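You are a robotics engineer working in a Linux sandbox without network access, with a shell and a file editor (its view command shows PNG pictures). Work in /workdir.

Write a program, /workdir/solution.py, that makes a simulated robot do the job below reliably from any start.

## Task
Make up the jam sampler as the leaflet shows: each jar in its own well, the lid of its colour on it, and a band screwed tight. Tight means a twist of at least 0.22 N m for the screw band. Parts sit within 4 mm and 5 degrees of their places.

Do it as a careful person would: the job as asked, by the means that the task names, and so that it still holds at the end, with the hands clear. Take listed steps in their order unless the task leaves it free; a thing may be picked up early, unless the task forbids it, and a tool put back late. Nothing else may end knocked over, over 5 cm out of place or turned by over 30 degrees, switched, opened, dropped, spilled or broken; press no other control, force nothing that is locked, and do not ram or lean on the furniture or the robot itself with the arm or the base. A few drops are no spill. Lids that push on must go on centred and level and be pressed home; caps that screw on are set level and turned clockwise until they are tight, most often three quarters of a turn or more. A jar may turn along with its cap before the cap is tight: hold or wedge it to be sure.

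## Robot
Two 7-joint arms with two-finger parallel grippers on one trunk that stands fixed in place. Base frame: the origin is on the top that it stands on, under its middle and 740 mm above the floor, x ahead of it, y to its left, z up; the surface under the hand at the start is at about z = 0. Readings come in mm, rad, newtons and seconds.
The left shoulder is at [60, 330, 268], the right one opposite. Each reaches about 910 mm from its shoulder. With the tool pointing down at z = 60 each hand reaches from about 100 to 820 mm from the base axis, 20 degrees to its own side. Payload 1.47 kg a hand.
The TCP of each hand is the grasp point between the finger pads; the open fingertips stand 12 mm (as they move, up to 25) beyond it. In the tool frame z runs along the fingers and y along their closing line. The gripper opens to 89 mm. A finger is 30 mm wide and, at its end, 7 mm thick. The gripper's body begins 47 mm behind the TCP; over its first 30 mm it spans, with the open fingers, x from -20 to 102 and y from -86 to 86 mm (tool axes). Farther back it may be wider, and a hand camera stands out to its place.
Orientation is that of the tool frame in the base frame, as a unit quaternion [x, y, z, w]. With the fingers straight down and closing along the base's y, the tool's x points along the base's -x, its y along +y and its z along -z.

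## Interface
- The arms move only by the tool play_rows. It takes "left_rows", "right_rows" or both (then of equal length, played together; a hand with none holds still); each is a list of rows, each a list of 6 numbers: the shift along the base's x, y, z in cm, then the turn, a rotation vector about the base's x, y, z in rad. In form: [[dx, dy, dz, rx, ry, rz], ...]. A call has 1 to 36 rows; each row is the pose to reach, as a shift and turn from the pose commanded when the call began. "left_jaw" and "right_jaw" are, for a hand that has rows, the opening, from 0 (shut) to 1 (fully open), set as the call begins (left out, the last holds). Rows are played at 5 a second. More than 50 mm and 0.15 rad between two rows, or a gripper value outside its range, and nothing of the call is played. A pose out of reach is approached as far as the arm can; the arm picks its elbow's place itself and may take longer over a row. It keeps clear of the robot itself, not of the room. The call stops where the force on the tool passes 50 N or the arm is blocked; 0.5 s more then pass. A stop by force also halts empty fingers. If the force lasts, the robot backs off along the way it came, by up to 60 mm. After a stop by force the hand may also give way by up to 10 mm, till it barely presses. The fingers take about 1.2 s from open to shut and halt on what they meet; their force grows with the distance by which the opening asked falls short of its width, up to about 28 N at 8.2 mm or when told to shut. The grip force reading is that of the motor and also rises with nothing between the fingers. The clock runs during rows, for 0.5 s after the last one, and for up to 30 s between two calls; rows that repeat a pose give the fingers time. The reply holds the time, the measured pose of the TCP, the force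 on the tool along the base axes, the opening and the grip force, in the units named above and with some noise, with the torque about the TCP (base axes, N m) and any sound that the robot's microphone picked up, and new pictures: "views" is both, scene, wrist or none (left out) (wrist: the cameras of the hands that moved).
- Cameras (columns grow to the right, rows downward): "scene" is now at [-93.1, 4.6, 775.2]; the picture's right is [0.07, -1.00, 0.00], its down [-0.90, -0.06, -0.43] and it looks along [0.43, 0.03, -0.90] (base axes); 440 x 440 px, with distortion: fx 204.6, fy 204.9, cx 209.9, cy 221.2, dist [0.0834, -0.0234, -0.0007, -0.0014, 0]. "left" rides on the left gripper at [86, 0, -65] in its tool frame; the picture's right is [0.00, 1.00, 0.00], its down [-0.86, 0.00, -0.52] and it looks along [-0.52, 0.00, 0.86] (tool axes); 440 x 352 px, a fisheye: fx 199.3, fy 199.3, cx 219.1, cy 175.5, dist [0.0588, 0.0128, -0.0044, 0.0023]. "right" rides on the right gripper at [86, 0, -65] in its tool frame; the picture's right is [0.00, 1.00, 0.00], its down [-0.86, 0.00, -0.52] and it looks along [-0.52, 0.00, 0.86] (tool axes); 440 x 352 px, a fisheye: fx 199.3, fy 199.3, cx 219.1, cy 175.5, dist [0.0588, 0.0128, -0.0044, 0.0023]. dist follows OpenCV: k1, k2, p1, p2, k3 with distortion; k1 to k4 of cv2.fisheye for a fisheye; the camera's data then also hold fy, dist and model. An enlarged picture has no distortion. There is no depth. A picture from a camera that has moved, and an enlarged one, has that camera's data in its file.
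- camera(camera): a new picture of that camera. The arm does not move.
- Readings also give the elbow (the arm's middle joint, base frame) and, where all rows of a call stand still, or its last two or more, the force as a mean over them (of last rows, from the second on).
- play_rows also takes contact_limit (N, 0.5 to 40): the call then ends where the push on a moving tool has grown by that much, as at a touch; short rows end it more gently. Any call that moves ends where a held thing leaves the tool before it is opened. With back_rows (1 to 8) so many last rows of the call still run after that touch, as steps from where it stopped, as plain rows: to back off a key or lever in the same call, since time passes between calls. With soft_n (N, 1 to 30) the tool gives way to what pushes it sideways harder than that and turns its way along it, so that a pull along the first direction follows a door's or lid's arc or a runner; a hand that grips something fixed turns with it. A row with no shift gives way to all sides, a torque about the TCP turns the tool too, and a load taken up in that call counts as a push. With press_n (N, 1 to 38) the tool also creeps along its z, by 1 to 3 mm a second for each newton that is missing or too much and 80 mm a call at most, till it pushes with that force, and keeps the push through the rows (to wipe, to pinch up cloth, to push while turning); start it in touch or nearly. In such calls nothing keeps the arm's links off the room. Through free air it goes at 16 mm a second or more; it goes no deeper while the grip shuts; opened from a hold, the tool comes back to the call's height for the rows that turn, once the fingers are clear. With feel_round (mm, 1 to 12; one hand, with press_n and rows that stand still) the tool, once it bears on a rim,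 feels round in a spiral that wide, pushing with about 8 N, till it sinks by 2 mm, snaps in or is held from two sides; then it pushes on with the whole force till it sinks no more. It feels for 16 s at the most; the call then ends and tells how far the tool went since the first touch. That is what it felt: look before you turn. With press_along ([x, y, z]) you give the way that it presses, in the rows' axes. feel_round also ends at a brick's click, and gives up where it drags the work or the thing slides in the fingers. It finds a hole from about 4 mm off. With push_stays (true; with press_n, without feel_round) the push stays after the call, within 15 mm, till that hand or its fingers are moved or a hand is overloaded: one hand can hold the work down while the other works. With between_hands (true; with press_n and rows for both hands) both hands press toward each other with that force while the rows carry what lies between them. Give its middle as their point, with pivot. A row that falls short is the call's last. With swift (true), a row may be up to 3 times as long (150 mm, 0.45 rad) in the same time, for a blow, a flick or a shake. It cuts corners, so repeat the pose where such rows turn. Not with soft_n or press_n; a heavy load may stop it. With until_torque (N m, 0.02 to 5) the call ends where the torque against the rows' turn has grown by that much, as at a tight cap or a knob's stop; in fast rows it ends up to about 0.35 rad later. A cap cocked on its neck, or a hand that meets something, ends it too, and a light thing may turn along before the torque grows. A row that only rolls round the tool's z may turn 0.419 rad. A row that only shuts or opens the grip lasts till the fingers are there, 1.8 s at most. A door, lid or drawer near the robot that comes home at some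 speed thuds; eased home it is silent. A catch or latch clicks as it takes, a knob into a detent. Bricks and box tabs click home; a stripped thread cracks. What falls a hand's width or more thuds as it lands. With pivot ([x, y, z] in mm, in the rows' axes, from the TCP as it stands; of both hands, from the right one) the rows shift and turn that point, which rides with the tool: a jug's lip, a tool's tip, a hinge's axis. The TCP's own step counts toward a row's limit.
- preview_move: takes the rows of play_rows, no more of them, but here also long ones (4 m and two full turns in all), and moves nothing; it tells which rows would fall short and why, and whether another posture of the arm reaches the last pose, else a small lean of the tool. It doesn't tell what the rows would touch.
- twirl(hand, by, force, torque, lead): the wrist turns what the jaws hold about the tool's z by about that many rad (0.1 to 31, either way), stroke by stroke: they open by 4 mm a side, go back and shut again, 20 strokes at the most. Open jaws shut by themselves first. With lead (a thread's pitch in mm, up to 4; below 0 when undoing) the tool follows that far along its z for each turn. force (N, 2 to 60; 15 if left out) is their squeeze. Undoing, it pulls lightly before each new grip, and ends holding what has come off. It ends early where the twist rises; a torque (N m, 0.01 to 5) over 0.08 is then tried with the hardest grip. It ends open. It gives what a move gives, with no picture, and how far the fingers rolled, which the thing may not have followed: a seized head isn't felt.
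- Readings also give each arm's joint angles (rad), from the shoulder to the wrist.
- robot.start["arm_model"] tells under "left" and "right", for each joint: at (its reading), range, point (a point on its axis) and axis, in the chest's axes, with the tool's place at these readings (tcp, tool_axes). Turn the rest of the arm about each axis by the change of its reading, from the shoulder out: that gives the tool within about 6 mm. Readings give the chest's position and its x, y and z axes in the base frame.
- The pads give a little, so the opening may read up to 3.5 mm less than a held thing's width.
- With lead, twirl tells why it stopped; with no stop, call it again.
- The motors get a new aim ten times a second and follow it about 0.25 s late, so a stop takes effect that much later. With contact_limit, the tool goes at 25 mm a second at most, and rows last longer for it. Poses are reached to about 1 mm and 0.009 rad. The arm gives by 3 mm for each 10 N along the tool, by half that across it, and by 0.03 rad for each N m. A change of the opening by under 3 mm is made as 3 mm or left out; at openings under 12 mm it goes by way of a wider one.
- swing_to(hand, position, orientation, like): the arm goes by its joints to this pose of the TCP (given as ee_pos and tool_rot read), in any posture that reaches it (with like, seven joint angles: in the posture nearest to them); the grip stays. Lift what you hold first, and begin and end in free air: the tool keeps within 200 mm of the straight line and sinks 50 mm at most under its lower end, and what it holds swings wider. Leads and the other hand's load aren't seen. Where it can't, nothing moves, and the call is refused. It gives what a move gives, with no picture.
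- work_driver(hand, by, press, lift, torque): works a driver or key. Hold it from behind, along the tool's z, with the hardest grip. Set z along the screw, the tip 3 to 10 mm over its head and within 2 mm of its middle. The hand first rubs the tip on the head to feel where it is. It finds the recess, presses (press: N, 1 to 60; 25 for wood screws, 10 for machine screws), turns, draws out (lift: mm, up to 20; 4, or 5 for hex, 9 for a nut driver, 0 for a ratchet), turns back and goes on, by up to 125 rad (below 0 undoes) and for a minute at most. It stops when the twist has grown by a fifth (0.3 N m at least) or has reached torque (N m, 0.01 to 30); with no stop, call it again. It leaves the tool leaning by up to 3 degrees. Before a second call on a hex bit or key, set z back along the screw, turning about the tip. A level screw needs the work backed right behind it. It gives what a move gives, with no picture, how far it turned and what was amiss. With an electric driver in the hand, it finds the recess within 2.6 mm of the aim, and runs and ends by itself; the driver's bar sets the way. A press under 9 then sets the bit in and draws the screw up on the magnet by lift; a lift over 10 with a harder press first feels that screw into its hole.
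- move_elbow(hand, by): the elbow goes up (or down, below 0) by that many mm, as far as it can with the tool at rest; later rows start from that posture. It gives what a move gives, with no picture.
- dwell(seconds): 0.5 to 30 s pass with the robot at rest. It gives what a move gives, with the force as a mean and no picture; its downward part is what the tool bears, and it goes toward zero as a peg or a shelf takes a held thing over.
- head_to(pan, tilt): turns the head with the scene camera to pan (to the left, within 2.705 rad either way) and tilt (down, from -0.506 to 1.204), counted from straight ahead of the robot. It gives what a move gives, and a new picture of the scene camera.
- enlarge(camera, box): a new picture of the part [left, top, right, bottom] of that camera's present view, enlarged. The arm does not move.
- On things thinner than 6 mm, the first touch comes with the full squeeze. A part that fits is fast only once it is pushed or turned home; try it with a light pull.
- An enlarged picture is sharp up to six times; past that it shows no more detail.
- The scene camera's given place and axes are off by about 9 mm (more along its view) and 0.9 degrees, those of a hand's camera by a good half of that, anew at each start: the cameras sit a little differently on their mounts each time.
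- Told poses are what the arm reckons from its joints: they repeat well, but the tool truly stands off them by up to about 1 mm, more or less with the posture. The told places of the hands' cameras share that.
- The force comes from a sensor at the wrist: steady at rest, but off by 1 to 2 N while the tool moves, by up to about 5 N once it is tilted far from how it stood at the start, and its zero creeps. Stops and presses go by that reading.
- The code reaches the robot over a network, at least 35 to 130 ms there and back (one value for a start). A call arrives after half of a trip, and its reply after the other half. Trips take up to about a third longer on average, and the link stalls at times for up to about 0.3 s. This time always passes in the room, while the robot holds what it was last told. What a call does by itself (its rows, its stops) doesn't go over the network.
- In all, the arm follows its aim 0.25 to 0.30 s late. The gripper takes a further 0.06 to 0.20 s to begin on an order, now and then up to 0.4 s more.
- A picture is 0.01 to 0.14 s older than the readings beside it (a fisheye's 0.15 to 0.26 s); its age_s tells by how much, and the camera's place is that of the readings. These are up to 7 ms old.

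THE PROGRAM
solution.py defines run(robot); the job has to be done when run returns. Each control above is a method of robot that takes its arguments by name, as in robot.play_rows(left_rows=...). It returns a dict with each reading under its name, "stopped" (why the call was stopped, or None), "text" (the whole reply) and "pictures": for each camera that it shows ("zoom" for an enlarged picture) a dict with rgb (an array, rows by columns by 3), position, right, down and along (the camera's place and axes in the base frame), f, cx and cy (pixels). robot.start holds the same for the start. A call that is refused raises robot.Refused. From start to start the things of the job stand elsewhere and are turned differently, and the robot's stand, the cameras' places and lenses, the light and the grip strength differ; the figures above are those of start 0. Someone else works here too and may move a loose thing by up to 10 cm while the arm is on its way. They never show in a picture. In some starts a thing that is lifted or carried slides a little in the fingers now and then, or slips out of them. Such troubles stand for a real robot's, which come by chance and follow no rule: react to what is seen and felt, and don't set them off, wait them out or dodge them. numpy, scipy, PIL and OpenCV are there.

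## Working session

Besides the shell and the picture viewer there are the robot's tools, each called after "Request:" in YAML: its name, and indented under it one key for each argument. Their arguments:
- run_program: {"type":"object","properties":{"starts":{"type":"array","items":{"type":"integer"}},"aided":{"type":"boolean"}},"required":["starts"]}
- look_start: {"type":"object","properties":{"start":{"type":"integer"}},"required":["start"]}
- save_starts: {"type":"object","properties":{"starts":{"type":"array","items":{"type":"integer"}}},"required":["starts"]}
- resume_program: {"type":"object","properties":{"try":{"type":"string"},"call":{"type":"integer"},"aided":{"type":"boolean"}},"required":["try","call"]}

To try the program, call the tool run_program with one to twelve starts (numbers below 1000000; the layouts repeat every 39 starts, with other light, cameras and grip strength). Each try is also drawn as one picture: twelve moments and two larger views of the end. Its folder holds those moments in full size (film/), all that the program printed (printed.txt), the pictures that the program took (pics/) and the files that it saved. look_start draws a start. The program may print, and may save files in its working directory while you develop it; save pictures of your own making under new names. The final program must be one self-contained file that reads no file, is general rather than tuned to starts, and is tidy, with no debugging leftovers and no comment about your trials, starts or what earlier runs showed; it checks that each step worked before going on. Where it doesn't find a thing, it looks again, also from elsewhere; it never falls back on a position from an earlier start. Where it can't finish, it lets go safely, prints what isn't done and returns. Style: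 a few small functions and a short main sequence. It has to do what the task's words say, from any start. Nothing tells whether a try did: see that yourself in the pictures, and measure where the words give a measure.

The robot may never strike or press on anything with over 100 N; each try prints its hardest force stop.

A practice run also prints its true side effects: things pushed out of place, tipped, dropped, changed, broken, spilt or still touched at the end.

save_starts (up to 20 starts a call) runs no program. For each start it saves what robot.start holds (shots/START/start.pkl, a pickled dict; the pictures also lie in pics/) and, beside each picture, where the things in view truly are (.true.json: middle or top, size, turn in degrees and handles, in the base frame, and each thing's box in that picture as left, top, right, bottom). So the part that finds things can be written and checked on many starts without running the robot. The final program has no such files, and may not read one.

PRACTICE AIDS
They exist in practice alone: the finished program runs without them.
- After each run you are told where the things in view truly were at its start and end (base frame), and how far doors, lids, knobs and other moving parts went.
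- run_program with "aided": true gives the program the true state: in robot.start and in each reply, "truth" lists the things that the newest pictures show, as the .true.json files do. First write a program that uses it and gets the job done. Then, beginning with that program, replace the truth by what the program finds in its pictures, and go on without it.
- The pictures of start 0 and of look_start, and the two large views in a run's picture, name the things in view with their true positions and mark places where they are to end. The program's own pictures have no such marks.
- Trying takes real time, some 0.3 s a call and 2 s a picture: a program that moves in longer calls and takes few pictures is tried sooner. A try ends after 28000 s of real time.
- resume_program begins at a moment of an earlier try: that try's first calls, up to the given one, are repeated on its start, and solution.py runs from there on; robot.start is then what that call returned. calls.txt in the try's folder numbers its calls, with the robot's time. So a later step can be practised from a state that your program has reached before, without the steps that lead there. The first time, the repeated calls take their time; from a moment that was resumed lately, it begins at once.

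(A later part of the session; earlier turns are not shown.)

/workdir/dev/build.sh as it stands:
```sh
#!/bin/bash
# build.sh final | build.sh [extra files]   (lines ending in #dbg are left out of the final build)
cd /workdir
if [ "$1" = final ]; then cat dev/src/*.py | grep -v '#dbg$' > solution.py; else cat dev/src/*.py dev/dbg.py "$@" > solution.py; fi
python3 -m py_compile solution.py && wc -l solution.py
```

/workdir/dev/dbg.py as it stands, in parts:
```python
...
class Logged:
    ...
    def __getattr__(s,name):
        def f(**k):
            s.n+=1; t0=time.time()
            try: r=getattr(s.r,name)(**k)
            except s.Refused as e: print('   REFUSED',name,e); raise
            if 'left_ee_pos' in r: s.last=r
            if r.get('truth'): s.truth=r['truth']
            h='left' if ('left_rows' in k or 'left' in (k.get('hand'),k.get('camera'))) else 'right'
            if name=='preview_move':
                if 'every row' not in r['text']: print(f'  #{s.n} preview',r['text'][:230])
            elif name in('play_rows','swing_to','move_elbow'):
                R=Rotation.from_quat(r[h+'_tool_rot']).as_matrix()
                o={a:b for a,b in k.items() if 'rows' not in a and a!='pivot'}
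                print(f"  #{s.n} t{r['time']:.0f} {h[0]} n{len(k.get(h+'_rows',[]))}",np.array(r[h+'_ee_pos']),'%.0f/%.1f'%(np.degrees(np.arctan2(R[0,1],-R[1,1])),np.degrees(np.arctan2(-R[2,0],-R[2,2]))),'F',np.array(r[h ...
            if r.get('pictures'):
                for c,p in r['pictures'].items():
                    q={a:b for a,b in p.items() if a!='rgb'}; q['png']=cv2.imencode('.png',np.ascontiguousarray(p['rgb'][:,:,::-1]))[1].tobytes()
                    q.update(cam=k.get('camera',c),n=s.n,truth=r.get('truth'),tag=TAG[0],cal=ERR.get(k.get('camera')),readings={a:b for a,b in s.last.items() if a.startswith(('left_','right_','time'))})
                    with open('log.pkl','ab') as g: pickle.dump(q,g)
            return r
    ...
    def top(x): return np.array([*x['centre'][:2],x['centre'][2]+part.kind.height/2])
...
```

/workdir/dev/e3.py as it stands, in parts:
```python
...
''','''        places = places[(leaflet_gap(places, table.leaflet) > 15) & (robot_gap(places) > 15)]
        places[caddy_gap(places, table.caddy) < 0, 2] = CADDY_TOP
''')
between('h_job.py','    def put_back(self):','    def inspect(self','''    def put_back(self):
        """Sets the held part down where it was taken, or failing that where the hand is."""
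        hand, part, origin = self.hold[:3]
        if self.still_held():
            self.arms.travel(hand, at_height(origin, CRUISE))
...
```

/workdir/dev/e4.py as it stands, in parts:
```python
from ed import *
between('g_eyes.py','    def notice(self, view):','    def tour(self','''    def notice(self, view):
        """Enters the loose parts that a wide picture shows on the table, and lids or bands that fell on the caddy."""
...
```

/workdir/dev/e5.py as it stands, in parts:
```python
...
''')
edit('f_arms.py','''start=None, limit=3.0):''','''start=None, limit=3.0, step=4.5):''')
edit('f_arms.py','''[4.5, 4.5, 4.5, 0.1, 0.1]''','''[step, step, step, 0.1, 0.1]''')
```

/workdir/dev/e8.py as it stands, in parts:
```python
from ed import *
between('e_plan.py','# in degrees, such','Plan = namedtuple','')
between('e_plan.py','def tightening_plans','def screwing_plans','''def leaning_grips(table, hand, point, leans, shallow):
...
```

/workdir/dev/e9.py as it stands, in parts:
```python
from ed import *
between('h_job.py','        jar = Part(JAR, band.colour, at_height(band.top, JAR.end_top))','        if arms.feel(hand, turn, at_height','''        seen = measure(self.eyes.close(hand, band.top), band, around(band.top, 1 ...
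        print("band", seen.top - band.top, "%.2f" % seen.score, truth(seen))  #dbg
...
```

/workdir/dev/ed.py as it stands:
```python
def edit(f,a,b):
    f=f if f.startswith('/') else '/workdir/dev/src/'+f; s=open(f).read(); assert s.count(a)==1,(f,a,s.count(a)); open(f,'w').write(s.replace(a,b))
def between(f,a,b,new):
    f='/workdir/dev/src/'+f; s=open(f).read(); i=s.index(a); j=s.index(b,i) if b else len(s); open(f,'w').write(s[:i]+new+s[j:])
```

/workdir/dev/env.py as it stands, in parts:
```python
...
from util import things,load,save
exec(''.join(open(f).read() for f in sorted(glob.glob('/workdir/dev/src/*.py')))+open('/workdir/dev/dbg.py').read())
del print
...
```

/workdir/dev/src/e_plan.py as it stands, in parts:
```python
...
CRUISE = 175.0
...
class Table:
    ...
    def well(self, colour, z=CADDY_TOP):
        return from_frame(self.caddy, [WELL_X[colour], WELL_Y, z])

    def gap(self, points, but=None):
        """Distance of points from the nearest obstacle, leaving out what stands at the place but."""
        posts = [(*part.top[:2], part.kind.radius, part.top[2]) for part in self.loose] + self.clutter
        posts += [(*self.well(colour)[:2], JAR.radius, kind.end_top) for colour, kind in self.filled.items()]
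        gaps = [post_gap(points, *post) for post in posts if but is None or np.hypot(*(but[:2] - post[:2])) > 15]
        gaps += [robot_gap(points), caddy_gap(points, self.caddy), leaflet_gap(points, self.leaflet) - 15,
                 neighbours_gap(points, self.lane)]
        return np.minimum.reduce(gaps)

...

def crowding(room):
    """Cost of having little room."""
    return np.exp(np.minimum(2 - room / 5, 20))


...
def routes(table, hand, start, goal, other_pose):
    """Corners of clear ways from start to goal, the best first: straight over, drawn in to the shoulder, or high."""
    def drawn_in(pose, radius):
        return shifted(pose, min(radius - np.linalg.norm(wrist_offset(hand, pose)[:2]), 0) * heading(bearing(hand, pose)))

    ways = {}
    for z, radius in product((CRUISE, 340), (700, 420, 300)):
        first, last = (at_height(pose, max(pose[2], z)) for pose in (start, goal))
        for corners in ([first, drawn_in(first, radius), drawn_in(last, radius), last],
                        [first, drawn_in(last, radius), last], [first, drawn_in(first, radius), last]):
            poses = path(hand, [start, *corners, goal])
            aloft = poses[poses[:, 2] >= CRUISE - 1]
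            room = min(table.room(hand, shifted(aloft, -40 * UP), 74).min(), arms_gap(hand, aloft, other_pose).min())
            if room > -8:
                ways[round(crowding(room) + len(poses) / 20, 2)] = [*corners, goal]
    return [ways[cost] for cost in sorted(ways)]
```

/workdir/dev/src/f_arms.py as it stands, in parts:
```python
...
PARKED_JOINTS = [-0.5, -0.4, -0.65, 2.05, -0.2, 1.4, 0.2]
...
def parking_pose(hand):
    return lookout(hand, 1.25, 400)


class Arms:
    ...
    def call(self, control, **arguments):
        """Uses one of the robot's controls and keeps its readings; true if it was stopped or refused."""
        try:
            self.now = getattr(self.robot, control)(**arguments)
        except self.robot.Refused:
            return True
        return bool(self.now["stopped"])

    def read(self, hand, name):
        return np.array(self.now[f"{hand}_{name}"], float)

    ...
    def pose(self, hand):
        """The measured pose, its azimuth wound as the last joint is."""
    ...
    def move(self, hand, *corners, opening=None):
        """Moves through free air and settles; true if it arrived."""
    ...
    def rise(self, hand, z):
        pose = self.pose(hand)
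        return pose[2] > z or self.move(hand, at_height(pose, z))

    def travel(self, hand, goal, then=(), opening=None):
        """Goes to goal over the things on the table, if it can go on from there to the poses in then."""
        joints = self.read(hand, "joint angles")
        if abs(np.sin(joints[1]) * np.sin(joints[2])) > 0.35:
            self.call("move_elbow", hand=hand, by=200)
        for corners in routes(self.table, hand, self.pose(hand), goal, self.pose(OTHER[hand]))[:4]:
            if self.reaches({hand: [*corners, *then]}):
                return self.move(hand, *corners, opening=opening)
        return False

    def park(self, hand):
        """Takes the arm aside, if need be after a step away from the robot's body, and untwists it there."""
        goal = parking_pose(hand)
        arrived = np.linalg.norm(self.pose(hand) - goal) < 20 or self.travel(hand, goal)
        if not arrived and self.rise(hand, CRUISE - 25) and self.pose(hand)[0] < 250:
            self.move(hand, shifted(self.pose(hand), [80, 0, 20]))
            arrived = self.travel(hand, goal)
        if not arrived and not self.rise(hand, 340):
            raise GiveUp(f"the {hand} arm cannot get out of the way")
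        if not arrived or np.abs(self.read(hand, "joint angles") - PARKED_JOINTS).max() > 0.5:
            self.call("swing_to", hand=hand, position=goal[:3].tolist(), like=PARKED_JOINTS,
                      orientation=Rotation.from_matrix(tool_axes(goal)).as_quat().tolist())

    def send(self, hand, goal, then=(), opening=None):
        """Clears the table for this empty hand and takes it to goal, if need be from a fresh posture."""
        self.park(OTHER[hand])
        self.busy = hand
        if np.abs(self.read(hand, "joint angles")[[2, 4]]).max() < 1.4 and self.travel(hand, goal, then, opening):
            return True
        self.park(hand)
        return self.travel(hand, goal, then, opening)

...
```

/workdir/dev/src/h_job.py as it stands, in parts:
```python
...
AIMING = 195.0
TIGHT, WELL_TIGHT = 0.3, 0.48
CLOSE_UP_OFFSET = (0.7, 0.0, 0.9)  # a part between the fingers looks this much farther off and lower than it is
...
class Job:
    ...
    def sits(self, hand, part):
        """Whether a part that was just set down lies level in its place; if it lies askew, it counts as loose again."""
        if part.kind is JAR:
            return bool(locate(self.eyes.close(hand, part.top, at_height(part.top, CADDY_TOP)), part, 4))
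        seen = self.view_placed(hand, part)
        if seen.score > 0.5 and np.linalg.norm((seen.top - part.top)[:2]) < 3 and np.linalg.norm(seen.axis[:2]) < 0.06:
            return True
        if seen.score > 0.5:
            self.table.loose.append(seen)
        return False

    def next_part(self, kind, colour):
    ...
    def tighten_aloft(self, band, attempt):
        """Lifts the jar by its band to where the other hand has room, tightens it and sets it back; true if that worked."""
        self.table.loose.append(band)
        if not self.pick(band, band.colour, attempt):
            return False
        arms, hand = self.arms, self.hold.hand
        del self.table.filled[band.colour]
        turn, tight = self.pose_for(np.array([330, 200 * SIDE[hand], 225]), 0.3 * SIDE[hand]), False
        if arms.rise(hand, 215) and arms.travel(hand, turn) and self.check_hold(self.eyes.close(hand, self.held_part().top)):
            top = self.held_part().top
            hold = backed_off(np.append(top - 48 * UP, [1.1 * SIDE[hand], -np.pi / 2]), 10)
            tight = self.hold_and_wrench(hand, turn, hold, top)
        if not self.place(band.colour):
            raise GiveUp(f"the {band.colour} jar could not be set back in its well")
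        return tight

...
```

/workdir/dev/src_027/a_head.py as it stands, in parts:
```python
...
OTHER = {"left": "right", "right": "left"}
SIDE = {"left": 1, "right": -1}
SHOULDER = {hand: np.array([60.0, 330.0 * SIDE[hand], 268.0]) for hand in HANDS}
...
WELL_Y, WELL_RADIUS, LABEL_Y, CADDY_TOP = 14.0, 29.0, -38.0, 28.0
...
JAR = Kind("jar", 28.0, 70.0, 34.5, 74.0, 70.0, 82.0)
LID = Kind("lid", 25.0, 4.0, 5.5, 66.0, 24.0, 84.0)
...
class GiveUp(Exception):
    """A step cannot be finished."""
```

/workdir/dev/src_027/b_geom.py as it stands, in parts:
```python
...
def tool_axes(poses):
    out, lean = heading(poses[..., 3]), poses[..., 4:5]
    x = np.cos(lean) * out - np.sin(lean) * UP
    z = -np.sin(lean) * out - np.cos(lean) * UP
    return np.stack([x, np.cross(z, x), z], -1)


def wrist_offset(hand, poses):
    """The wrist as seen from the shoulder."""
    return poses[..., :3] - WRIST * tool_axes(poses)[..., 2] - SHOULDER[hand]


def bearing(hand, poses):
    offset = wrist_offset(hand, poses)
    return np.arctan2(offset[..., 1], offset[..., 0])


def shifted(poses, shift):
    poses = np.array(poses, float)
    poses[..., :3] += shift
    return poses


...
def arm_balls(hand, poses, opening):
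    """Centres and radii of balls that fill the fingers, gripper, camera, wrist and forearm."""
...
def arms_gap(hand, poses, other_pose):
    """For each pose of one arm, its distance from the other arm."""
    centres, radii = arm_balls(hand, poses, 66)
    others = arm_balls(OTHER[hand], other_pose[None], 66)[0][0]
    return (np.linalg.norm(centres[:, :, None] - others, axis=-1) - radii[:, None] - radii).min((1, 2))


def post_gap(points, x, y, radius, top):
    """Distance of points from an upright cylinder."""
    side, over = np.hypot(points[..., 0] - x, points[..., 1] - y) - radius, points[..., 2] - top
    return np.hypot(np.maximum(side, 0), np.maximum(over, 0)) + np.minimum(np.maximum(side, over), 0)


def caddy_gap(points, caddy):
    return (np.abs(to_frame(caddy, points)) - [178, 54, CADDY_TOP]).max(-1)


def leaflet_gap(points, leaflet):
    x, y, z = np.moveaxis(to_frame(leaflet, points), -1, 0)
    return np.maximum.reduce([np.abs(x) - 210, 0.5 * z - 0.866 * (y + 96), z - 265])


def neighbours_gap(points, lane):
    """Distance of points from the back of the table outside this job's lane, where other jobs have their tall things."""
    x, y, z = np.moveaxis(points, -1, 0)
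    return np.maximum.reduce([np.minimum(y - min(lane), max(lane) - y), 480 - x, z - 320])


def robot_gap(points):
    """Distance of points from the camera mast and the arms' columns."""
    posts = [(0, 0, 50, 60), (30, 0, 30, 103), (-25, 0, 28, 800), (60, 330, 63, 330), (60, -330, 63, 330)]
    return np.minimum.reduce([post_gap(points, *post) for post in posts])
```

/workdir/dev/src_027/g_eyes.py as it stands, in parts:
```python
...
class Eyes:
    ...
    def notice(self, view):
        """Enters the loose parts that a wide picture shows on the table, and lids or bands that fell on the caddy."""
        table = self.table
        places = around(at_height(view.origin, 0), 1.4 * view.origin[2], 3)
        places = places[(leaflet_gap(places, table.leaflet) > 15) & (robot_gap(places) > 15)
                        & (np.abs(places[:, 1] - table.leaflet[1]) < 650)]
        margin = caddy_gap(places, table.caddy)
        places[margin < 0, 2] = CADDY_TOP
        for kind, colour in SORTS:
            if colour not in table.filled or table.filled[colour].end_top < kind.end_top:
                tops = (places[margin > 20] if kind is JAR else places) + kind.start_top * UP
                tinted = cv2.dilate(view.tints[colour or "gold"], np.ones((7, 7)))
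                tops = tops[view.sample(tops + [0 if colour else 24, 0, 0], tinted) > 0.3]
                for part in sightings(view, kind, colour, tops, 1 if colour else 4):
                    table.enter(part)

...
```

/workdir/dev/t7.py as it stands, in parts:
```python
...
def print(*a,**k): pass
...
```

Request:
run_program:
  starts: [3,7,33,34,35]
  aided: true

```text
start 3: the program ran to its end; ended at 1023 s after 576 calls; force stops 0; side effects: none; picture: runs/029_start3/film.png
truly, at the start (base frame, mm): jam caddy middle [195.0, -139.0, 14.0], turned 173.0 degrees; strawberry jam jar middle [362.0, 185.0, 35.0], turned -90.0 degrees; red flat lid middle [250.0, -493.0, 22.0], turned -169.0 degrees; grape jam jar middle [83.0, 215.0, 35.0], turned 118.0 degrees; purple flat lid middle [146.0, -424.0, 22.0], turned -169.0 degrees; peach jam jar middle [248.0, 25.0, 35.0], turned 70.0 degrees; orange flat lid middle [232.0, -407.0, 22.0], turned -169.0 degrees; mint jam jar middle [245.0, 177.0, 35.0], turned -164.0 degrees; green flat lid middle [164.0, -510.0, 22.0], turned -169.0 degrees; screw band middle [249.0, -313.0, 7.0], turned -5.0 degrees; screw band middle [370.0, -521.0, 7.0], turned 8.0 degrees; screw band middle [271.0, 353.0, 7.0], turned 143.0 degrees; screw band middle [455.0, 117.0, 7.0], turned -120.0 degrees; green and cream tile middle [200.0, -762.0, 10.0], turned -92.0 degrees; red and cream tile middle [200.0, -682.0, 10.0], turned -89.0 degrees; blue and yellow tile middle [200.0, -602.0, 10.0], turned -92.0 degrees
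truly, at the end (base frame, mm): jam caddy middle [195.0, -139.0, 14.0], turned 173.0 degrees; strawberry jam jar middle [321.0, -169.0, 47.0], turned -151.0 degrees; red flat lid middle [320.0, -169.0, 82.0], turned -116.0 degrees; grape jam jar middle [236.0, -157.0, 47.0], turned 154.0 degrees; purple flat lid middle [237.0, -156.0, 82.0], turned -93.0 degrees; peach jam jar middle [151.0, -147.0, 47.0], turned 134.0 degrees; orange flat lid middle [151.0, -147.0, 82.0], turned -125.0 degrees; mint jam jar middle [65.0, -137.0, 47.0], turned -87.0 degrees; green flat lid middle [65.0, -137.0, 82.0], turned -21.0 degrees; screw band middle [236.0, -157.0, 78.0], turned -3.0 degrees; screw band middle [321.0, -169.0, 78.0], turned 54.0 degrees; screw band middle [65.0, -137.0, 78.0], turned 167.0 degrees; screw band middle [151.0, -147.0, 78.0], turned -161.0 degrees; rotor vane middle [267.0, 740.0, 40.0], turned -90.0 degrees; red and cream tile middle [200.0, -682.0, 10.0], turned -89.0 degrees; green and cream tile middle [200.0, -762.0, 10.0], turned -92.0 degrees

start 7: the program ran to its end; ended at 746 s after 420 calls; force stops 0; side effects: none; picture: runs/029_start7/film.png
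truly, at the start (base frame, mm): jam caddy middle [265.0, 287.0, 14.0], turned -87.0 degrees; strawberry jam jar middle [305.0, 673.0, 35.0], turned -142.0 degrees; red flat lid middle [366.0, -55.0, 22.0], turned 171.0 degrees; grape jam jar middle [501.0, 532.0, 35.0], turned -23.0 degrees; purple flat lid middle [294.0, 46.0, 22.0], turned 171.0 degrees; peach jam jar middle [268.0, 564.0, 35.0], turned 67.0 degrees; orange flat lid middle [381.0, 32.0, 22.0], turned 171.0 degrees; mint jam jar middle [398.0, 311.0, 35.0], turned -37.0 degrees; green flat lid middle [279.0, -41.0, 22.0], turned 171.0 degrees; screw band middle [435.0, -158.0, 7.0], turned -121.0 degrees; screw band middle [104.0, 90.0, 7.0], turned -7.0 degrees; screw band middle [114.0, 430.0, 7.0], turned -70.0 degrees; screw band middle [102.0, 668.0, 7.0], turned 173.0 degrees; lid rest middle [330.0, -5.0, 10.0], turned -99.0 degrees; sampler leaflet middle [587.0, 208.0, 133.0], turned -94.0 degrees; red and cream tile middle [280.0, -202.0, 10.0], turned -85.0 degrees
truly, at the end (base frame, mm): jam caddy middle [266.0, 287.0, 14.0], turned -87.0 degrees; strawberry jam jar middle [271.0, 416.0, 47.0], turned 144.0 degrees; red flat lid middle [272.0, 416.0, 82.0], turned -114.0 degrees; grape jam jar middle [279.0, 329.0, 47.0], turned -121.0 degrees; purple flat lid middle [278.0, 329.0, 82.0], turned -158.0 degrees; peach jam jar middle [281.0, 246.0, 47.0], turned -61.0 degrees; orange flat lid middle [280.0, 246.0, 82.0], turned 164.0 degrees; mint jam jar middle [288.0, 160.0, 47.0], turned -101.0 degrees; green flat lid middle [287.0, 160.0, 82.0], turned 167.0 degrees; screw band middle [288.0, 160.0, 78.0], turned -93.0 degrees; screw band middle [281.0, 246.0, 78.0], turned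 -36.0 degrees; screw band middle [279.0, 329.0, 78.0], turned 148.0 degrees; screw band middle [271.0, 416.0, 78.0], turned 153.0 degrees; sampler leaflet middle [587.0, 208.0, 133.0], turned -94.0 degrees

start 33: the program ran to its end; ended at 970 s after 537 calls; force stops 0; side effects: none; picture: runs/029_start33/film.png
truly, at the start (base frame, mm): jam caddy middle [240.0, -99.0, 14.0], turned 171.0 degrees; strawberry jam jar middle [175.0, 38.0, 35.0], turned -108.0 degrees; red flat lid middle [396.0, -347.0, 22.0], turned 177.0 degrees; grape jam jar middle [500.0, 178.0, 35.0], turned -70.0 degrees; purple flat lid middle [313.0, -254.0, 22.0], turned 177.0 degrees; peach jam jar middle [444.0, 270.0, 35.0], turned -86.0 degrees; orange flat lid middle [401.0, -259.0, 22.0], turned 177.0 degrees; mint jam jar middle [403.0, 86.0, 35.0], turned -51.0 degrees; green flat lid middle [308.0, -342.0, 22.0], turned 177.0 degrees; screw band middle [219.0, -254.0, 7.0], turned 157.0 degrees; screw band middle [424.0, -527.0, 7.0], turned 179.0 degrees; screw band middle [36.0, 183.0, 7.0], turned -142.0 degrees; screw band middle [186.0, 328.0, 7.0], turned -157.0 degrees; sampler leaflet middle [588.0, -118.0, 133.0], turned -85.0 degrees; lid rest middle [355.0, -301.0, 10.0], turned -93.0 degrees
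truly, at the end (base frame, mm): jam caddy middle [241.0, -100.0, 14.0], turned 171.0 degrees; strawberry jam jar middle [367.0, -133.0, 47.0], turned -154.0 degrees; red flat lid middle [368.0, -133.0, 82.0], turned -173.0 degrees; grape jam jar middle [283.0, -119.0, 47.0], turned -28.0 degrees; purple flat lid middle [282.0, -120.0, 82.0], turned 176.0 degrees; peach jam jar middle [197.0, -108.0, 47.0], turned -136.0 degrees; orange flat lid middle [196.0, -108.0, 82.0], turned 178.0 degrees; mint jam jar middle [111.0, -93.0, 47.0], turned -63.0 degrees; green flat lid middle [112.0, -93.0, 82.0], turned -106.0 degrees; screw band middle [283.0, -119.0, 78.0], turned 145.0 degrees; screw band middle [367.0, -133.0, 78.0], turned -135.0 degrees; screw band middle [197.0, -108.0, 78.0], turned -65.0 degrees; screw band middle [111.0, -93.0, 78.0], turned 157.0 degrees; rotor vane middle [267.0, 740.0, 40.0], turned -90.0 degrees; red and cream tile middle [200.0, -682.0, 10.0], turned -89.0 degrees; green and cream tile middle [200.0, -762.0, 10.0], turned -92.0 degrees

start 34: the program ran to its end; ended at 1101 s after 627 calls; force stops 0; side effects: none; picture: runs/029_start34/film.png
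truly, at the start (base frame, mm): jam caddy middle [252.0, -33.0, 14.0], turned -180.0 degrees; strawberry jam jar middle [407.0, 112.0, 35.0], turned -153.0 degrees; red flat lid middle [424.0, -391.0, 22.0], turned -170.0 degrees; grape jam jar middle [358.0, 292.0, 35.0], turned -153.0 degrees; purple flat lid middle [321.0, -320.0, 22.0], turned -170.0 degrees; peach jam jar middle [572.0, 286.0, 35.0], turned -58.0 degrees; orange flat lid middle [408.0, -305.0, 22.0], turned -170.0 degrees; mint jam jar middle [293.0, 110.0, 35.0], turned 46.0 degrees; green flat lid middle [337.0, -407.0, 22.0], turned -170.0 degrees; screw band middle [104.0, -202.0, 7.0], turned 62.0 degrees; screw band middle [263.0, -163.0, 7.0], turned 6.0 degrees; screw band middle [172.0, 155.0, 7.0], turned -54.0 degrees; screw band middle [236.0, 273.0, 7.0], turned -79.0 degrees; sampler leaflet middle [618.0, -76.0, 133.0], turned -79.0 degrees; lid rest middle [372.0, -356.0, 10.0], turned -80.0 degrees
truly, at the end (base frame, mm): jam caddy middle [254.0, -32.0, 14.0], turned -180.0 degrees; strawberry jam jar middle [384.0, -44.0, 47.0], turned -180.0 degrees; red flat lid middle [384.0, -44.0, 82.0], turned -128.0 degrees; grape jam jar middle [299.0, -44.0, 47.0], turned 172.0 degrees; purple flat lid middle [299.0, -44.0, 82.0], turned -135.0 degrees; peach jam jar middle [212.0, -45.0, 47.0], turned 86.0 degrees; orange flat lid middle [212.0, -45.0, 82.0], turned 25.0 degrees; mint jam jar middle [126.0, -47.0, 47.0], turned -69.0 degrees; green flat lid middle [126.0, -47.0, 82.0], turned -116.0 degrees; screw band middle [384.0, -44.0, 78.0], turned 40.0 degrees; screw band middle [299.0, -44.0, 78.0], turned -3.0 degrees; screw band middle [212.0, -45.0, 78.0], turned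 98.0 degrees; screw band middle [126.0, -47.0, 78.0], turned -107.0 degrees; green and cream tile middle [250.0, -712.0, 10.0], turned -92.0 degrees; rotor vane middle [317.0, 790.0, 40.0], turned -90.0 degrees; red and cream tile middle [250.0, -632.0, 10.0], turned -89.0 degrees

start 35: the program ran to its end; ended at 1064 s after 583 calls; force stops 0; side effects: none; picture: runs/029_start35/film.png
truly, at the start (base frame, mm): jam caddy middle [219.0, 108.0, 14.0], turned 179.0 degrees; strawberry jam jar middle [574.0, 461.0, 35.0], turned 52.0 degrees; red flat lid middle [423.0, -115.0, 22.0], turned 168.0 degrees; grape jam jar middle [226.0, 584.0, 35.0], turned -125.0 degrees; purple flat lid middle [356.0, -10.0, 22.0], turned 168.0 degrees; peach jam jar middle [419.0, 532.0, 35.0], turned -64.0 degrees; orange flat lid middle [442.0, -29.0, 22.0], turned 168.0 degrees; mint jam jar middle [302.0, 269.0, 35.0], turned -120.0 degrees; green flat lid middle [337.0, -96.0, 22.0], turned 168.0 degrees; screw band middle [90.0, -194.0, 7.0], turned -167.0 degrees; screw band middle [116.0, -73.0, 7.0], turned -26.0 degrees; screw band middle [414.0, 332.0, 7.0], turned -67.0 degrees; screw band middle [193.0, 355.0, 7.0], turned 155.0 degrees; sampler leaflet middle [630.0, 116.0, 133.0], turned -83.0 degrees; lid rest middle [389.0, -63.0, 10.0], turned -102.0 degrees
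truly, at the end (base frame, mm): jam caddy middle [219.0, 109.0, 14.0], turned 179.0 degrees; strawberry jam jar middle [349.0, 93.0, 47.0], turned -4.0 degrees; red flat lid middle [349.0, 93.0, 82.0], turned 173.0 degrees; grape jam jar middle [261.0, 94.0, 47.0], turned 131.0 degrees; purple flat lid middle [262.0, 95.0, 82.0], turned 143.0 degrees; peach jam jar middle [177.0, 95.0, 47.0], turned 21.0 degrees; orange flat lid middle [178.0, 95.0, 82.0], turned -41.0 degrees; mint jam jar middle [91.0, 96.0, 47.0], turned -136.0 degrees; green flat lid middle [91.0, 96.0, 82.0], turned 159.0 degrees; screw band middle [349.0, 93.0, 78.0], turned 134.0 degrees; screw band middle [261.0, 94.0, 78.0], turned -75.0 degrees; screw band middle [177.0, 95.0, 78.0], turned 45.0 degrees; screw band middle [91.0, 96.0, 78.0], turned 85.0 degrees; green and cream tile middle [250.0, -512.0, 10.0], turned -92.0 degrees; red and cream tile middle [330.0, -512.0, 10.0], turned 177.0 degrees; rotor vane middle [317.0, 990.0, 40.0], turned -90.0 degrees
```

```bash
cd /workdir; cat > dev/sum.py <<'EOF'
import sys,glob,re
for f in sorted(glob.glob(f'/workdir/runs/{sys.argv[1]}_start*/log.txt')):
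    L=[l.strip() for l in open(f)]
    steps=[l[6:] for l in L if l.startswith('=====')]
    rep={s:steps.count(s) for s in steps if steps.count(s)>1}
    cnt=lambda p:sum(l.startswith(p) for l in L)
    print(f.split('/')[-2],'done',cnt('Done'),'repeats',rep,'touch',cnt('touch'),'screwplans',cnt('screw plan'),'follow',cnt('follow'),[l[:90] for l in L if l.startswith(('Stopped','CRASH','REFUSED'))])
    out=''
    for l in L:
        if l.startswith('===== tighten'): out+=' | '+l.split()[-1][0]+':'
        elif out and l.startswith('tighten plan'): out+=' W'
        elif out and l.startswith('plan'): out+=' A'
        elif l.startswith('twist'): out+=' %d'%round(100*float(l.split()[1]))
    print('   ',out[:420])
EOF
python3 dev/sum.py 029
```

```text
029_start3 done 20 repeats {} touch 14 screwplans 4 follow 0 []
     | r: W 23 17 13 16 26 39 44 28 18 16 14 18 33 42 29 19 18 16 15 24 35 | p: W 13 36 49 | o: A 12 14 27 39 44 52 | g: A 35 52
029_start33 done 20 repeats {'band orange': 2} touch 13 screwplans 4 follow 0 []
     | r: W 28 34 17 19 18 15 23 35 32 28 19 17 17 19 40 26 33 22 18 20 25 | p: W 15 16 35 44 51 | o: W 15 11 24 21 43 50 | g: A 33 45 44 41 36 33 28 30 33 45 50
029_start34 done 18 repeats {'jar green': 3, 'lid orange': 2} touch 18 screwplans 4 follow 0 ['Stopped: the band could not be turned tight. Not done: band of the orange jar tight; band ']
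     | r: W 10 22 27 38 49 | p: W 34 38 51 | o: A A A A A A
029_start35 done 18 repeats {} touch 18 screwplans 4 follow 0 ['Stopped: the band could not be turned tight. Not done: band of the orange jar tight; band ']
     | r: W 30 45 54 | p: W 23 48 63 | o: A A A A A A
029_start7 done 17 repeats {'band red': 3} touch 12 screwplans 4 follow 0 ['Stopped: the right arm cannot get out of the way. Not done: band of the purple jar tight; ']
     | r: W 30 19 11 23 32 44 54 | p:
```

```bash
cd /workdir; cat > dev/step.sh <<'EOF'
#!/bin/bash
# step.sh run_start "tag" [width]: the log of one step, compact
awk "/===== $2/{on=1} /===== /&&!/===== $2/{on=0} on" /workdir/runs/$1/log.txt | sed 's/ tilt 0 yaw [-0-9.]*//g; s/array(//g; s/  */ /g; s/\[ /[/g; s/ \]/]/g; s/ (\(left\|right\) hand): the force on the tool changed by.*/ TOUCH/; s/position=.*//; s/ hand would fall short: row [0-9, ]*//; s/left_jaw\|right_jaw/jaw/; s/the arm would meet//' | cut -c1-${3:-180}
EOF
chmod +x dev/step.sh; dev/step.sh 029_start34 "tighten orange" | head -22; echo; dev/step.sh 029_start35 "tighten orange" | head -14; echo; dev/step.sh 029_start7 "tighten red" | tail -7;  dev/step.sh 029_start7 "tighten purple" | head -12
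```

```text
===== tighten orange
 #461 t840 r n26 [185.3 -709.8 319.8] -72/-0.2 F [-0.3 0.1 -0.2] Tz -0.02 w 66.3 q [-0.5 -0.3 -0.6 2.1 -0.2 1.4 0.2] 
plan right [210.1 -46.2 96.3 40. 0.]
 #463 t846 r n28 [210.4 -45.7 145.5] 40/0.1 F [-0.4 -0.2 -0.4] Tz -0.02 w 70.6 q [0.6 -0.4 0.5 2.7 0.3 0.9 0.2] jaw=0.79 
locate band orange [210.1 -46.2 85.] 0.59 [2.8 1.2 -0.] [-0. -0.] 0.86 T[-0.9 -0. 0.]
 #466 t850 r n11 [212.9 -45.7 95.9] 40/0.1 F [-0.3 0. -0.1] Tz -0.02 w 70.6 q [0.6 -0.3 0.5 2.7 0.2 0.7 0.2] act_limit=5 
 #467 t852 r n1 [212.8 -45.6 96.1] 40/0.1 F [-0.3 0.2 0.4] Tz -0.01 w 56.2 q [0.6 -0.3 0.5 2.7 0.2 0.7 0.2] jaw=0.00 
gripped [0.2 -0.3 -0.] 0.93 T[-0.1 0.3 0.]
 #470 t855 r n6 [213.4 -45.7 215.3] 40/0.1 F [-0.5 0.1 -2.4] Tz -0.02 w 56.2 q [0.6 -0.5 0.4 2.5 0.2 1.1 0.2] 
 #472 t858 r n11 [328.9 -199.9 235.6] -17/-0.1 F [-0.3 0.3 -2.4] Tz -0.01 w 56.2 q [0.2 -0.6 0.2 2.6 0.1 1.2 0.6] 
held [-0.2 0. 0.3] [0.1 -0.] 0.92 T[-0.3 -0.1 0.6]
 #476 t862 r n11 [210.2 -46.2 195.5] 40/-0.0 F [-0.4 0. -2.] Tz -0.02 w 56.2 q [0.6 -0.5 0.4 2.6 0.3 1.1 0.2] 
held [0.4 0.2 -0.2] [0.1 0.1] 0.88 T[-0.4 0.1 -0.1]
well [1.6 -0. -0.] 0.85
 #479 t865 r n5 [211.2 -46.3 126.] 40/0.3 F [-0.5 0.2 -2.1] Tz -0.01 w 56.2 q [0.6 -0.4 0.5 2.7 0.3 0.8 0.2] 
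 #480 t866 r n3 [211.4 -47.4 113.9] 40/0.3 F [-0.1 0.3 -2.4] Tz -0.01 w 56.2 q [0.6 -0.4 0.5 2.7 0.3 0.8 0.2] act_limit=2.50 
 #481 t869 r n12 [211.3 -45.8 96.5] 40/0.3 F [-0.5 -0.1 -2.3] Tz -0.01 w 56.2 q [0.6 -0.3 0.5 2.7 0.2 0.7 0.2] act_limit=2.50 row 12 TOUCH
touch [0.1 0.7 0.6] T[-0.8 0.5 0.4]
 #482 t870 r n3 [211.7 -44.9 96.1] 40/0.1 F [-3. -1.5 6.7] Tz -0.03 w 56.2 q [0.6 -0.3 0.5 2.7 0.2 0.7 0.2] press_n=7 ess_along=[0, 0, -1] 
 #483 t872 r n1 [211.8 -45. 96.3] 40/0.1 F [-0.5 0. -0.1] Tz -0.02 w 69.8 q [0.6 -0.3 0.5 2.7 0.2 0.7 0.2] jaw=0.79 
 #484 t874 r n5 [211.2 -45.6 156.6] 40/0.1 F [-0.3 0. -0.1] Tz -0.02 w 69.8 q [0.6 -0.5 0.5 2.7 0.3 0.9 0.2] 
placed [-0.1 1.3 -0.9] [0. 0.2] 0.90 T[0.3 2.2 0.]

===== tighten orange
 #412 t787 r n31 [186.5 -709.2 319.8] -72/0.1 F [-0.1 0.3 -0.5] Tz -0.01 w 66.0 q [-0.2 -0.5 -0.9 2. -0.3 1.4 0.3] 
plan left [175.7 95. 96.3 -40. 0.]
 #414 t794 l n27 [175.6 95.6 145.4] -40/0.3 F [0.4 0.7 -0.4] Tz 0.0 w 69.5 q [0.4 -0.9 0.8 2.8 0.6 1.1 -0.1] jaw=0.79 
locate band orange [175.7 95. 85.] 0.95 [-0.5 0.6 -0.] [-0. 0.] 0.79 T[-0.2 -1.7 0.]
 #417 t798 l n11 [175.1 95.9 95.8] -40/-0.4 F [0.3 1. -0.4] Tz 0.0 w 69.5 q [0.3 -0.7 0.9 2.9 0.7 0.9 -0.1] act_limit=5 
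 #418 t800 l n1 [175. 95.9 95.9] -40/-0.4 F [0.1 0.8 -0.3] Tz -0.01 w 56.5 q [0.3 -0.7 0.9 2.9 0.7 0.9 -0.1] jaw=0.00 
gripped [-0. 0.3 -0.] 0.83 T[0.8 -1. 1.]
 #421 t803 l n6 [175.2 95.7 215.1] -40/-0.2 F [0.4 0.8 -2.5] Tz -0.01 w 56.5 q [0.3 -0.9 0.6 2.7 0.5 1.3 -0.1] 
 #422 t804 l n0 [175.3 95.7 214.8] -40/-0.1 F [0.3 0.8 -2.3] Tz 0.01 w 56.5 q [0.8 -0.8 0.3 2.7 0.2 1.2 0.2] hand=left by=200 
 #424 t807 l n11 [330.1 200. 236.3] 17/-0.6 F [0. 0.8 -2.7] Tz 0.0 w 56.5 q [0.3 -0.6 0.2 2.6 0.1 1.2 0.7] 
held [1.3 0.8 -0.1] [0.2 -0.2] 0.89 T[0.9 -0.1 -0.2]
 #428 t812 l n11 [174.2 95.9 194.6] -40/-0.1 F [0. 0.9 -2.7] Tz 0.0 w 56.5 q [0.8 -0.8 0.3 2.8 0.2 1.1 0.2] 
held [-0.9 -0.1 0.2] [0.6 -0.2] 0.82 T[-0.8 -0.3 0.5]

 #409 t725 l n1 [266.5 438.1 57.2] -77/-59.9 F [0.9 0.8 -0.5] Tz -0.19 w 66.5 q [0.8 -0.7 -2. 2.6 0.1 1.1 -2.4] jaw=0.74 
 #410 t727 l n5 [253.4 497. 90.4] -77/-60.2 F [0.9 0.5 -0.4] Tz -0.19 w 66.5 q [0.8 -0.7 -2. 2.4 0.1 1.3 -2.4] 
 #411 t728 r n1 [271.2 416.2 100.8] -82/28.1 F [0.6 0.6 -0.3] Tz 0.06 w 65.5 q [1. 1. 0.4 1.2 -0.1 0.6 2.7] jaw=0.74 
 #412 t729 l n0 [253.7 496.8 90.6] -77/-60.2 F [0.6 0.8 -0.3] Tz -0.16 w 66.5 q [1.2 -0.3 -2.4 2.4 0.4 1.4 -2.7] hand=left by=200 
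 #414 t736 l n28 [186.1 709.7 320.5] 72/0.1 F [0. 0.2 0.7] Tz -0.02 w 66.5 q [0.7 0.6 -2.2 2. 0.5 1.5 -0.4] 
 #415 t738 l n0 [186.3 709.9 319.8] 72/0.1 F [0.5 0.3 0.2] Tz -0.01 w 66.5 q [-0.5 -0.3 -0.6 2. -0.2 1.4 0.2] hand=left 
Done: band of the red jar tight
===== tighten purple
 #416 t741 r n5 [271.2 416.5 149.8] -82/28.1 F [0.6 0.5 -0.2] Tz 0.06 w 65.5 q [1. 0.9 0.4 1.1 -0.2 0.7 2.7] 
 #417 t743 r n8 [271.5 415. 327.3] -83/28.1 F [0.4 0.9 0.] Tz 0.05 w 65.5 q [1.1 1. 0.4 0.5 -0.1 1.2 2.7] 
Stopped: the right arm cannot get out of the way. Not done: band of the purple jar tight; band of the orange jar tight; band of the green jar tight
 #418 t744 l n1 [186.1 709.9 319.5] 72/0.2 F [0.4 0.1 0.4] Tz -0.02 w 70.5 q [-0.5 -0.3 -0.6 2. -0.2 1.4 0.2] jaw=0.79 
 #419 t745 r n1 [271.3 415.2 327.2] -83/28.2 F [0.6 0.9 0.] Tz 0.06 w 69.5 q [1.1 1. 0.4 0.5 -0.1 1.2 2.7] jaw=0.79 
 #420 t746 r n4 [271.5 413.9 329.7] -83/28.2 F [0.7 0.7 0.] Tz 0.05 w 69.5 q [1.1 0.9 0.4 0.5 -0.1 1.2 2.7] 
```

```bash
cd /workdir; dev/step.sh 029_start34 "jar green" | grep -v '^ #'; dev/step.sh 029_start34 "lid orange" | grep -v '^ #'; dev/step.sh 029_start7 "band red" | grep -v '^ #' | head -12; dev/step.sh 029_start33 "band orange" | grep -v '^ #'| head -12; grep -rhoiE '.{30}(sound|heard|click|thud).{60}' runs/*/printed.txt | sort | uniq -c | head -5
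```

```text
===== jar green
plan left [295.4 116.1 58. -40. 0.]
locate jar green [295.4 116.1 70.] 1.00 [-1.6 -6.9 -0.] [-0. 0.] 0.96 T[-0.8 0.8 0.]
===== jar green
plan left [293.8 109.2 58. 30. 0.]
locate jar green [293.8 109.2 70.] 0.00 T[-34.8 -39.2 0.]
locate jar green [293.8 109.2 70.] 0.05 T[-34.8 -39.2 0.]
===== jar green
plan left [259.4 76.1 58. 70. 0.]
locate jar green [259.4 76.1 70.] 1.00 [1.1 -6.1 -0.] [-0. -0.] 0.94 T[-1.5 -0.1 0.]
gripped [1.1 -0.4 -0.] 0.94 T[-1.6 0.3 0.]
held [1.3 0.6 0.3] [0.3 0.3] 0.96 T[0.5 1.1 0.2]
well [0.2 -2. -0.] 0.90
touch [0. 0.3 0.1] T[0.7 1.1 -0.1]
locate jar green [124.3 -47.4 82.] 0.22 [1.3 1. -0.] [0. 0.] 0.91 T[-0.6 0.4 0.]
Done: green jar in its well
===== lid orange
plan right [206. -42.8 69. 40. 0.]
locate lid orange [206. -42.8 52.] 0.05 T[90. -2.2 32.]
locate lid orange [206. -42.8 52.] 0.07 T[90. -2.2 32.]
===== lid orange
plan right [404.7 -306.5 41. 30. 0.]
locate lid orange [404.7 -306.5 24.] 0.97 [3.6 1.6 -0.] [-0. -0.] 1.00 T[-0.3 -0.1 0.]
gripped [0.2 -0.1 -0.] 0.93 T[-0.5 -0.1 0.]
held [0.1 -0.1 0.1] [0.6 -0.1] 0.93 T[-0.8 0.3 -0.4] tilt 1 yaw -159.0
locate jar orange [210.1 -46.2 82.] 0.87 [0.2 1. -0.] [-0. -0.] 0.84 T[-0.3 0.2 0.]
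touch [-0.1 -0.1 0.3] T[-0.3 0.2 -0.3]
placed [0. -0.4 -0.8] [-0.1 0.2] 1.00 T[-0.3 0.2 0.]
Done: lid on the orange jar
===== band red
plan left [101.6 669.8 28.4 80. 15.]
locate band None [101.7 670. 14.] 1.00 [-0.4 -0.8 -0.] [-0. -0.] 1.00 T[0.8 -1.2 0.]
===== band red
plan left [101.3 669. 28.4 110. 15.]
locate band None [101.2 669.2 14.] 0.04 T[7.8 54.8 0.]
locate band None [101.2 669.2 14.] 0.04 T[7.8 54.8 0.]
===== band red
plan left [107.5 724.2 28.4 50. 15.]
locate band None [107.6 724.4 14.] 0.77 [1. -0.2 -0.] [-0. -0.] 1.00 T[0.4 -0.1 0.]
gripped [-0.1 0.7 -0.] 0.96 T[-0.5 -0.9 0.]
held [0.1 0. 0.2] [-0. 0.3] 0.99 T[0. 0.1 -0.5]
===== band orange
plan left [43.8 177.2 29.7 -80. 28.]
locate band None [43.7 177.8 14.] 0.60 [-8.1 5.3 -0.] [-0. 0.] 1.00 T[0.5 -0.1 0.]
===== band orange
plan left [35.1 182.7 29.7 -130. 28.]
locate band None [35.5 183.1 14.] 1.00 [0.5 0.1 -0.] [0. 0.] 1.00 T[-0. -0.3 0.]
gripped [-0.5 -0.4 -0.] 0.90 T[0.4 0.1 0.]
held [-1.3 -0.7 0.7] [-0.1 -0.5] 0.93 T[-0.2 0.4 -0.2]
locate lid orange [196. -106.6 84.] 0.48 [-0. -0.1 -0.] [-0. 0.] 0.99 T[0. 0.7 0.]
touch [0.4 -0.3 5.5] T[0.6 0.9 -0.5]
placed [0.8 0.3 4.2] [-0.1 -0.1] 0.97 T[2. 0.7 5.]
Done: band on the orange jar
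```

```bash
cd /workdir/dev; python3 - <<'EOF'
from ed import *
between('e_plan.py','    def gap(','def crowding(','''    def jar_posts(self):
        return [(*self.well(colour)[:2], JAR.radius, kind.end_top) for colour, kind in self.filled.items()]

    def clearance(self, hand, poses, opening, but=None):
        """For each pose, the arm's distance from the things on the table, leaving out what stands at the place but."""
        centres, radii = arm_balls(hand, poses, opening)
        posts = [(*part.top[:2], part.kind.radius, part.top[2]) for part in self.loose] + self.clutter + self.jar_posts()
        gaps = [post_gap(centres, *post) for post in posts if but is None or np.hypot(*(but[:2] - post[:2])) > 15]
        gaps += [caddy_gap(centres, self.caddy), leaflet_gap(centres, self.leaflet) - 15, neighbours_gap(centres, self.lane),
                 np.where(radii > 15, centres[..., 2] - 15, np.inf)]
        return (np.minimum.reduce(gaps) - radii).min(1)

    def room(self, hand, poses, opening, but=None):
        """For each pose, how much is to spare: from the things on the table, from the robot itself and in the arm's reach."""
        centres, radii = arm_balls(hand, poses, opening)
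        body = np.minimum(robot_gap(centres), post_gap(centres, *SHOULDER[OTHER[hand]][:2], 120, 500)) - radii
        reach = np.linalg.norm(wrist_offset(hand, poses), axis=1)
        roll = np.abs(poses[:, 3] - bearing(hand, poses))
        return np.minimum.reduce([self.clearance(hand, poses, opening, but), body.min(1),
                                  (reach - 190) / 3, (705 - reach) / 2, (2.9 - roll) * 50])


''')
between('e_plan.py','            room = min(table.room(hand, shifted(aloft','    return [ways','''            clearance = table.clearance(hand, aloft, 74)
            room = np.minimum.reduce([clearance - 15, table.room(hand, aloft, 74), arms_gap(hand, aloft, other_pose)])
            if clearance.min() > min(12, clearance[0] - 1, clearance[-1] - 1):
                ways[round(crowding(room).sum() / 3 + len(poses) / 20, 2)] = [*corners, goal]
''')
between('f_arms.py','    def park(','    def send(','''    def park(self, hand):
        """Takes the arm aside, if need be after a step away from the robot's body, and untwists it there."""
        def parked():
            return np.linalg.norm(self.pose(hand) - goal) < 20

        goal = parking_pose(hand)
        if not parked() and not self.travel(hand, goal) and self.rise(hand, CRUISE - 25):
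            if self.pose(hand)[0] < 250:
                self.move(hand, shifted(self.pose(hand), [80, 0, 20]))
            if not self.travel(hand, goal):
                self.rise(hand, 340)
        if self.pose(hand)[2] > 290 and np.abs(self.read(hand, "joint angles") - PARKED_JOINTS).max() > 0.5:
            self.call("swing_to", hand=hand, position=goal[:3].tolist(), like=PARKED_JOINTS,
                      orientation=Rotation.from_matrix(tool_axes(goal)).as_quat().tolist())
        if not parked():
            raise GiveUp(f"the {hand} arm cannot get out of the way")

''')
edit('f_arms.py','self.pose(OTHER[hand]))[:4]:','self.pose(OTHER[hand]))[:6]:')
edit('h_job.py','0.3, 0.48','0.3, 0.42')
edit('h_job.py','200 * SIDE[hand], 225]','200 * SIDE[hand], 232]')
edit('g_eyes.py','''        margin = caddy_gap(places, table.caddy)
        places[margin < 0, 2] = CADDY_TOP
''','''        places[caddy_gap(places, table.caddy) < 0, 2] = CADDY_TOP
        for post in table.jar_posts():
            sight_lines = np.linspace(places, places + (view.origin - places) / 5, 4)
            places = places[post_gap(sight_lines, *post).min(0) > 15]
        margin = caddy_gap(places, table.caddy)
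''')
edit('h_job.py','''        if seen.score > 0.5 and np.linalg.norm((seen.top - part.top)[:2]) < 3 and np.linalg.norm(seen.axis[:2]) < 0.06:
            return True
        if seen.score > 0.5:
            self.table.loose.append(seen)
        return False
''','''        off_aim, off_well = (np.linalg.norm((seen.top - place)[:2]) for place in (part.top, self.table.well(part.colour)))
        perched = part.kind is LID and off_well > 6 and seen.top[2] > LID.end_top + 0.3
        if seen.score > 0.5 and (off_aim > 3 or perched or np.linalg.norm(seen.axis[:2]) > 0.06):
            self.table.loose.append(seen)
            return False
        return seen.score > 0.5
''')
edit('/workdir/dev/dbg.py',"            if r.get('pictures'):","""            extra={a:b for a,b in r.items() if not a.startswith(('left_','right_','time','truth','text','pictures','stopped','chest','head'))}
            if extra and name in ('play_rows','dwell','swing_to'): print('EXTRA',str(extra)[:200])
            if r.get('pictures'):""")
EOF
cd ..; dev/build.sh; sed -n '/^def routes/,$p' dev/src/e_plan.py | head -22
```

```text
1284 solution.py
def routes(table, hand, start, goal, other_pose):
    """Corners of clear ways from start to goal, the best first: straight over, drawn in to the shoulder, or high."""
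    def drawn_in(pose, radius):
        return shifted(pose, min(radius - np.linalg.norm(wrist_offset(hand, pose)[:2]), 0) * heading(bearing(hand, pose)))

    ways = {}
    for z, radius in product((CRUISE, 340), (700, 420, 300)):
        first, last = (at_height(pose, max(pose[2], z)) for pose in (start, goal))
        for corners in ([first, drawn_in(first, radius), drawn_in(last, radius), last],
                        [first, drawn_in(last, radius), last], [first, drawn_in(first, radius), last]):
            poses = path(hand, [start, *corners, goal])
            aloft = poses[poses[:, 2] >= CRUISE - 1]
            clearance = table.clearance(hand, aloft, 74)
            room = np.minimum.reduce([clearance - 15, table.room(hand, aloft, 74), arms_gap(hand, aloft, other_pose)])
            if clearance.min() > min(12, clearance[0] - 1, clearance[-1] - 1):
                ways[round(crowding(room).sum() / 3 + len(poses) / 20, 2)] = [*corners, goal]
    return [ways[cost] for cost in sorted(ways)]
```

```bash
cd /workdir/dev; python3 - <<'EOF'
from ed import *
between('e_plan.py','            clearance = table.clearance(hand, aloft','    return [ways','''            gap = np.minimum(table.clearance(hand, aloft, 74) - 12, arms_gap(hand, aloft, other_pose))
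            if gap.min() > min(0, gap[0] - 1, gap[-1] - 1):
                cost = crowding(np.minimum(gap, table.room(hand, aloft, 74))).sum() / 3 + len(poses) / 20
                ways[round(cost, 2)] = [*corners, goal]
''')
EOF
cd ..; dev/build.sh
```

```text
1284 solution.py
```

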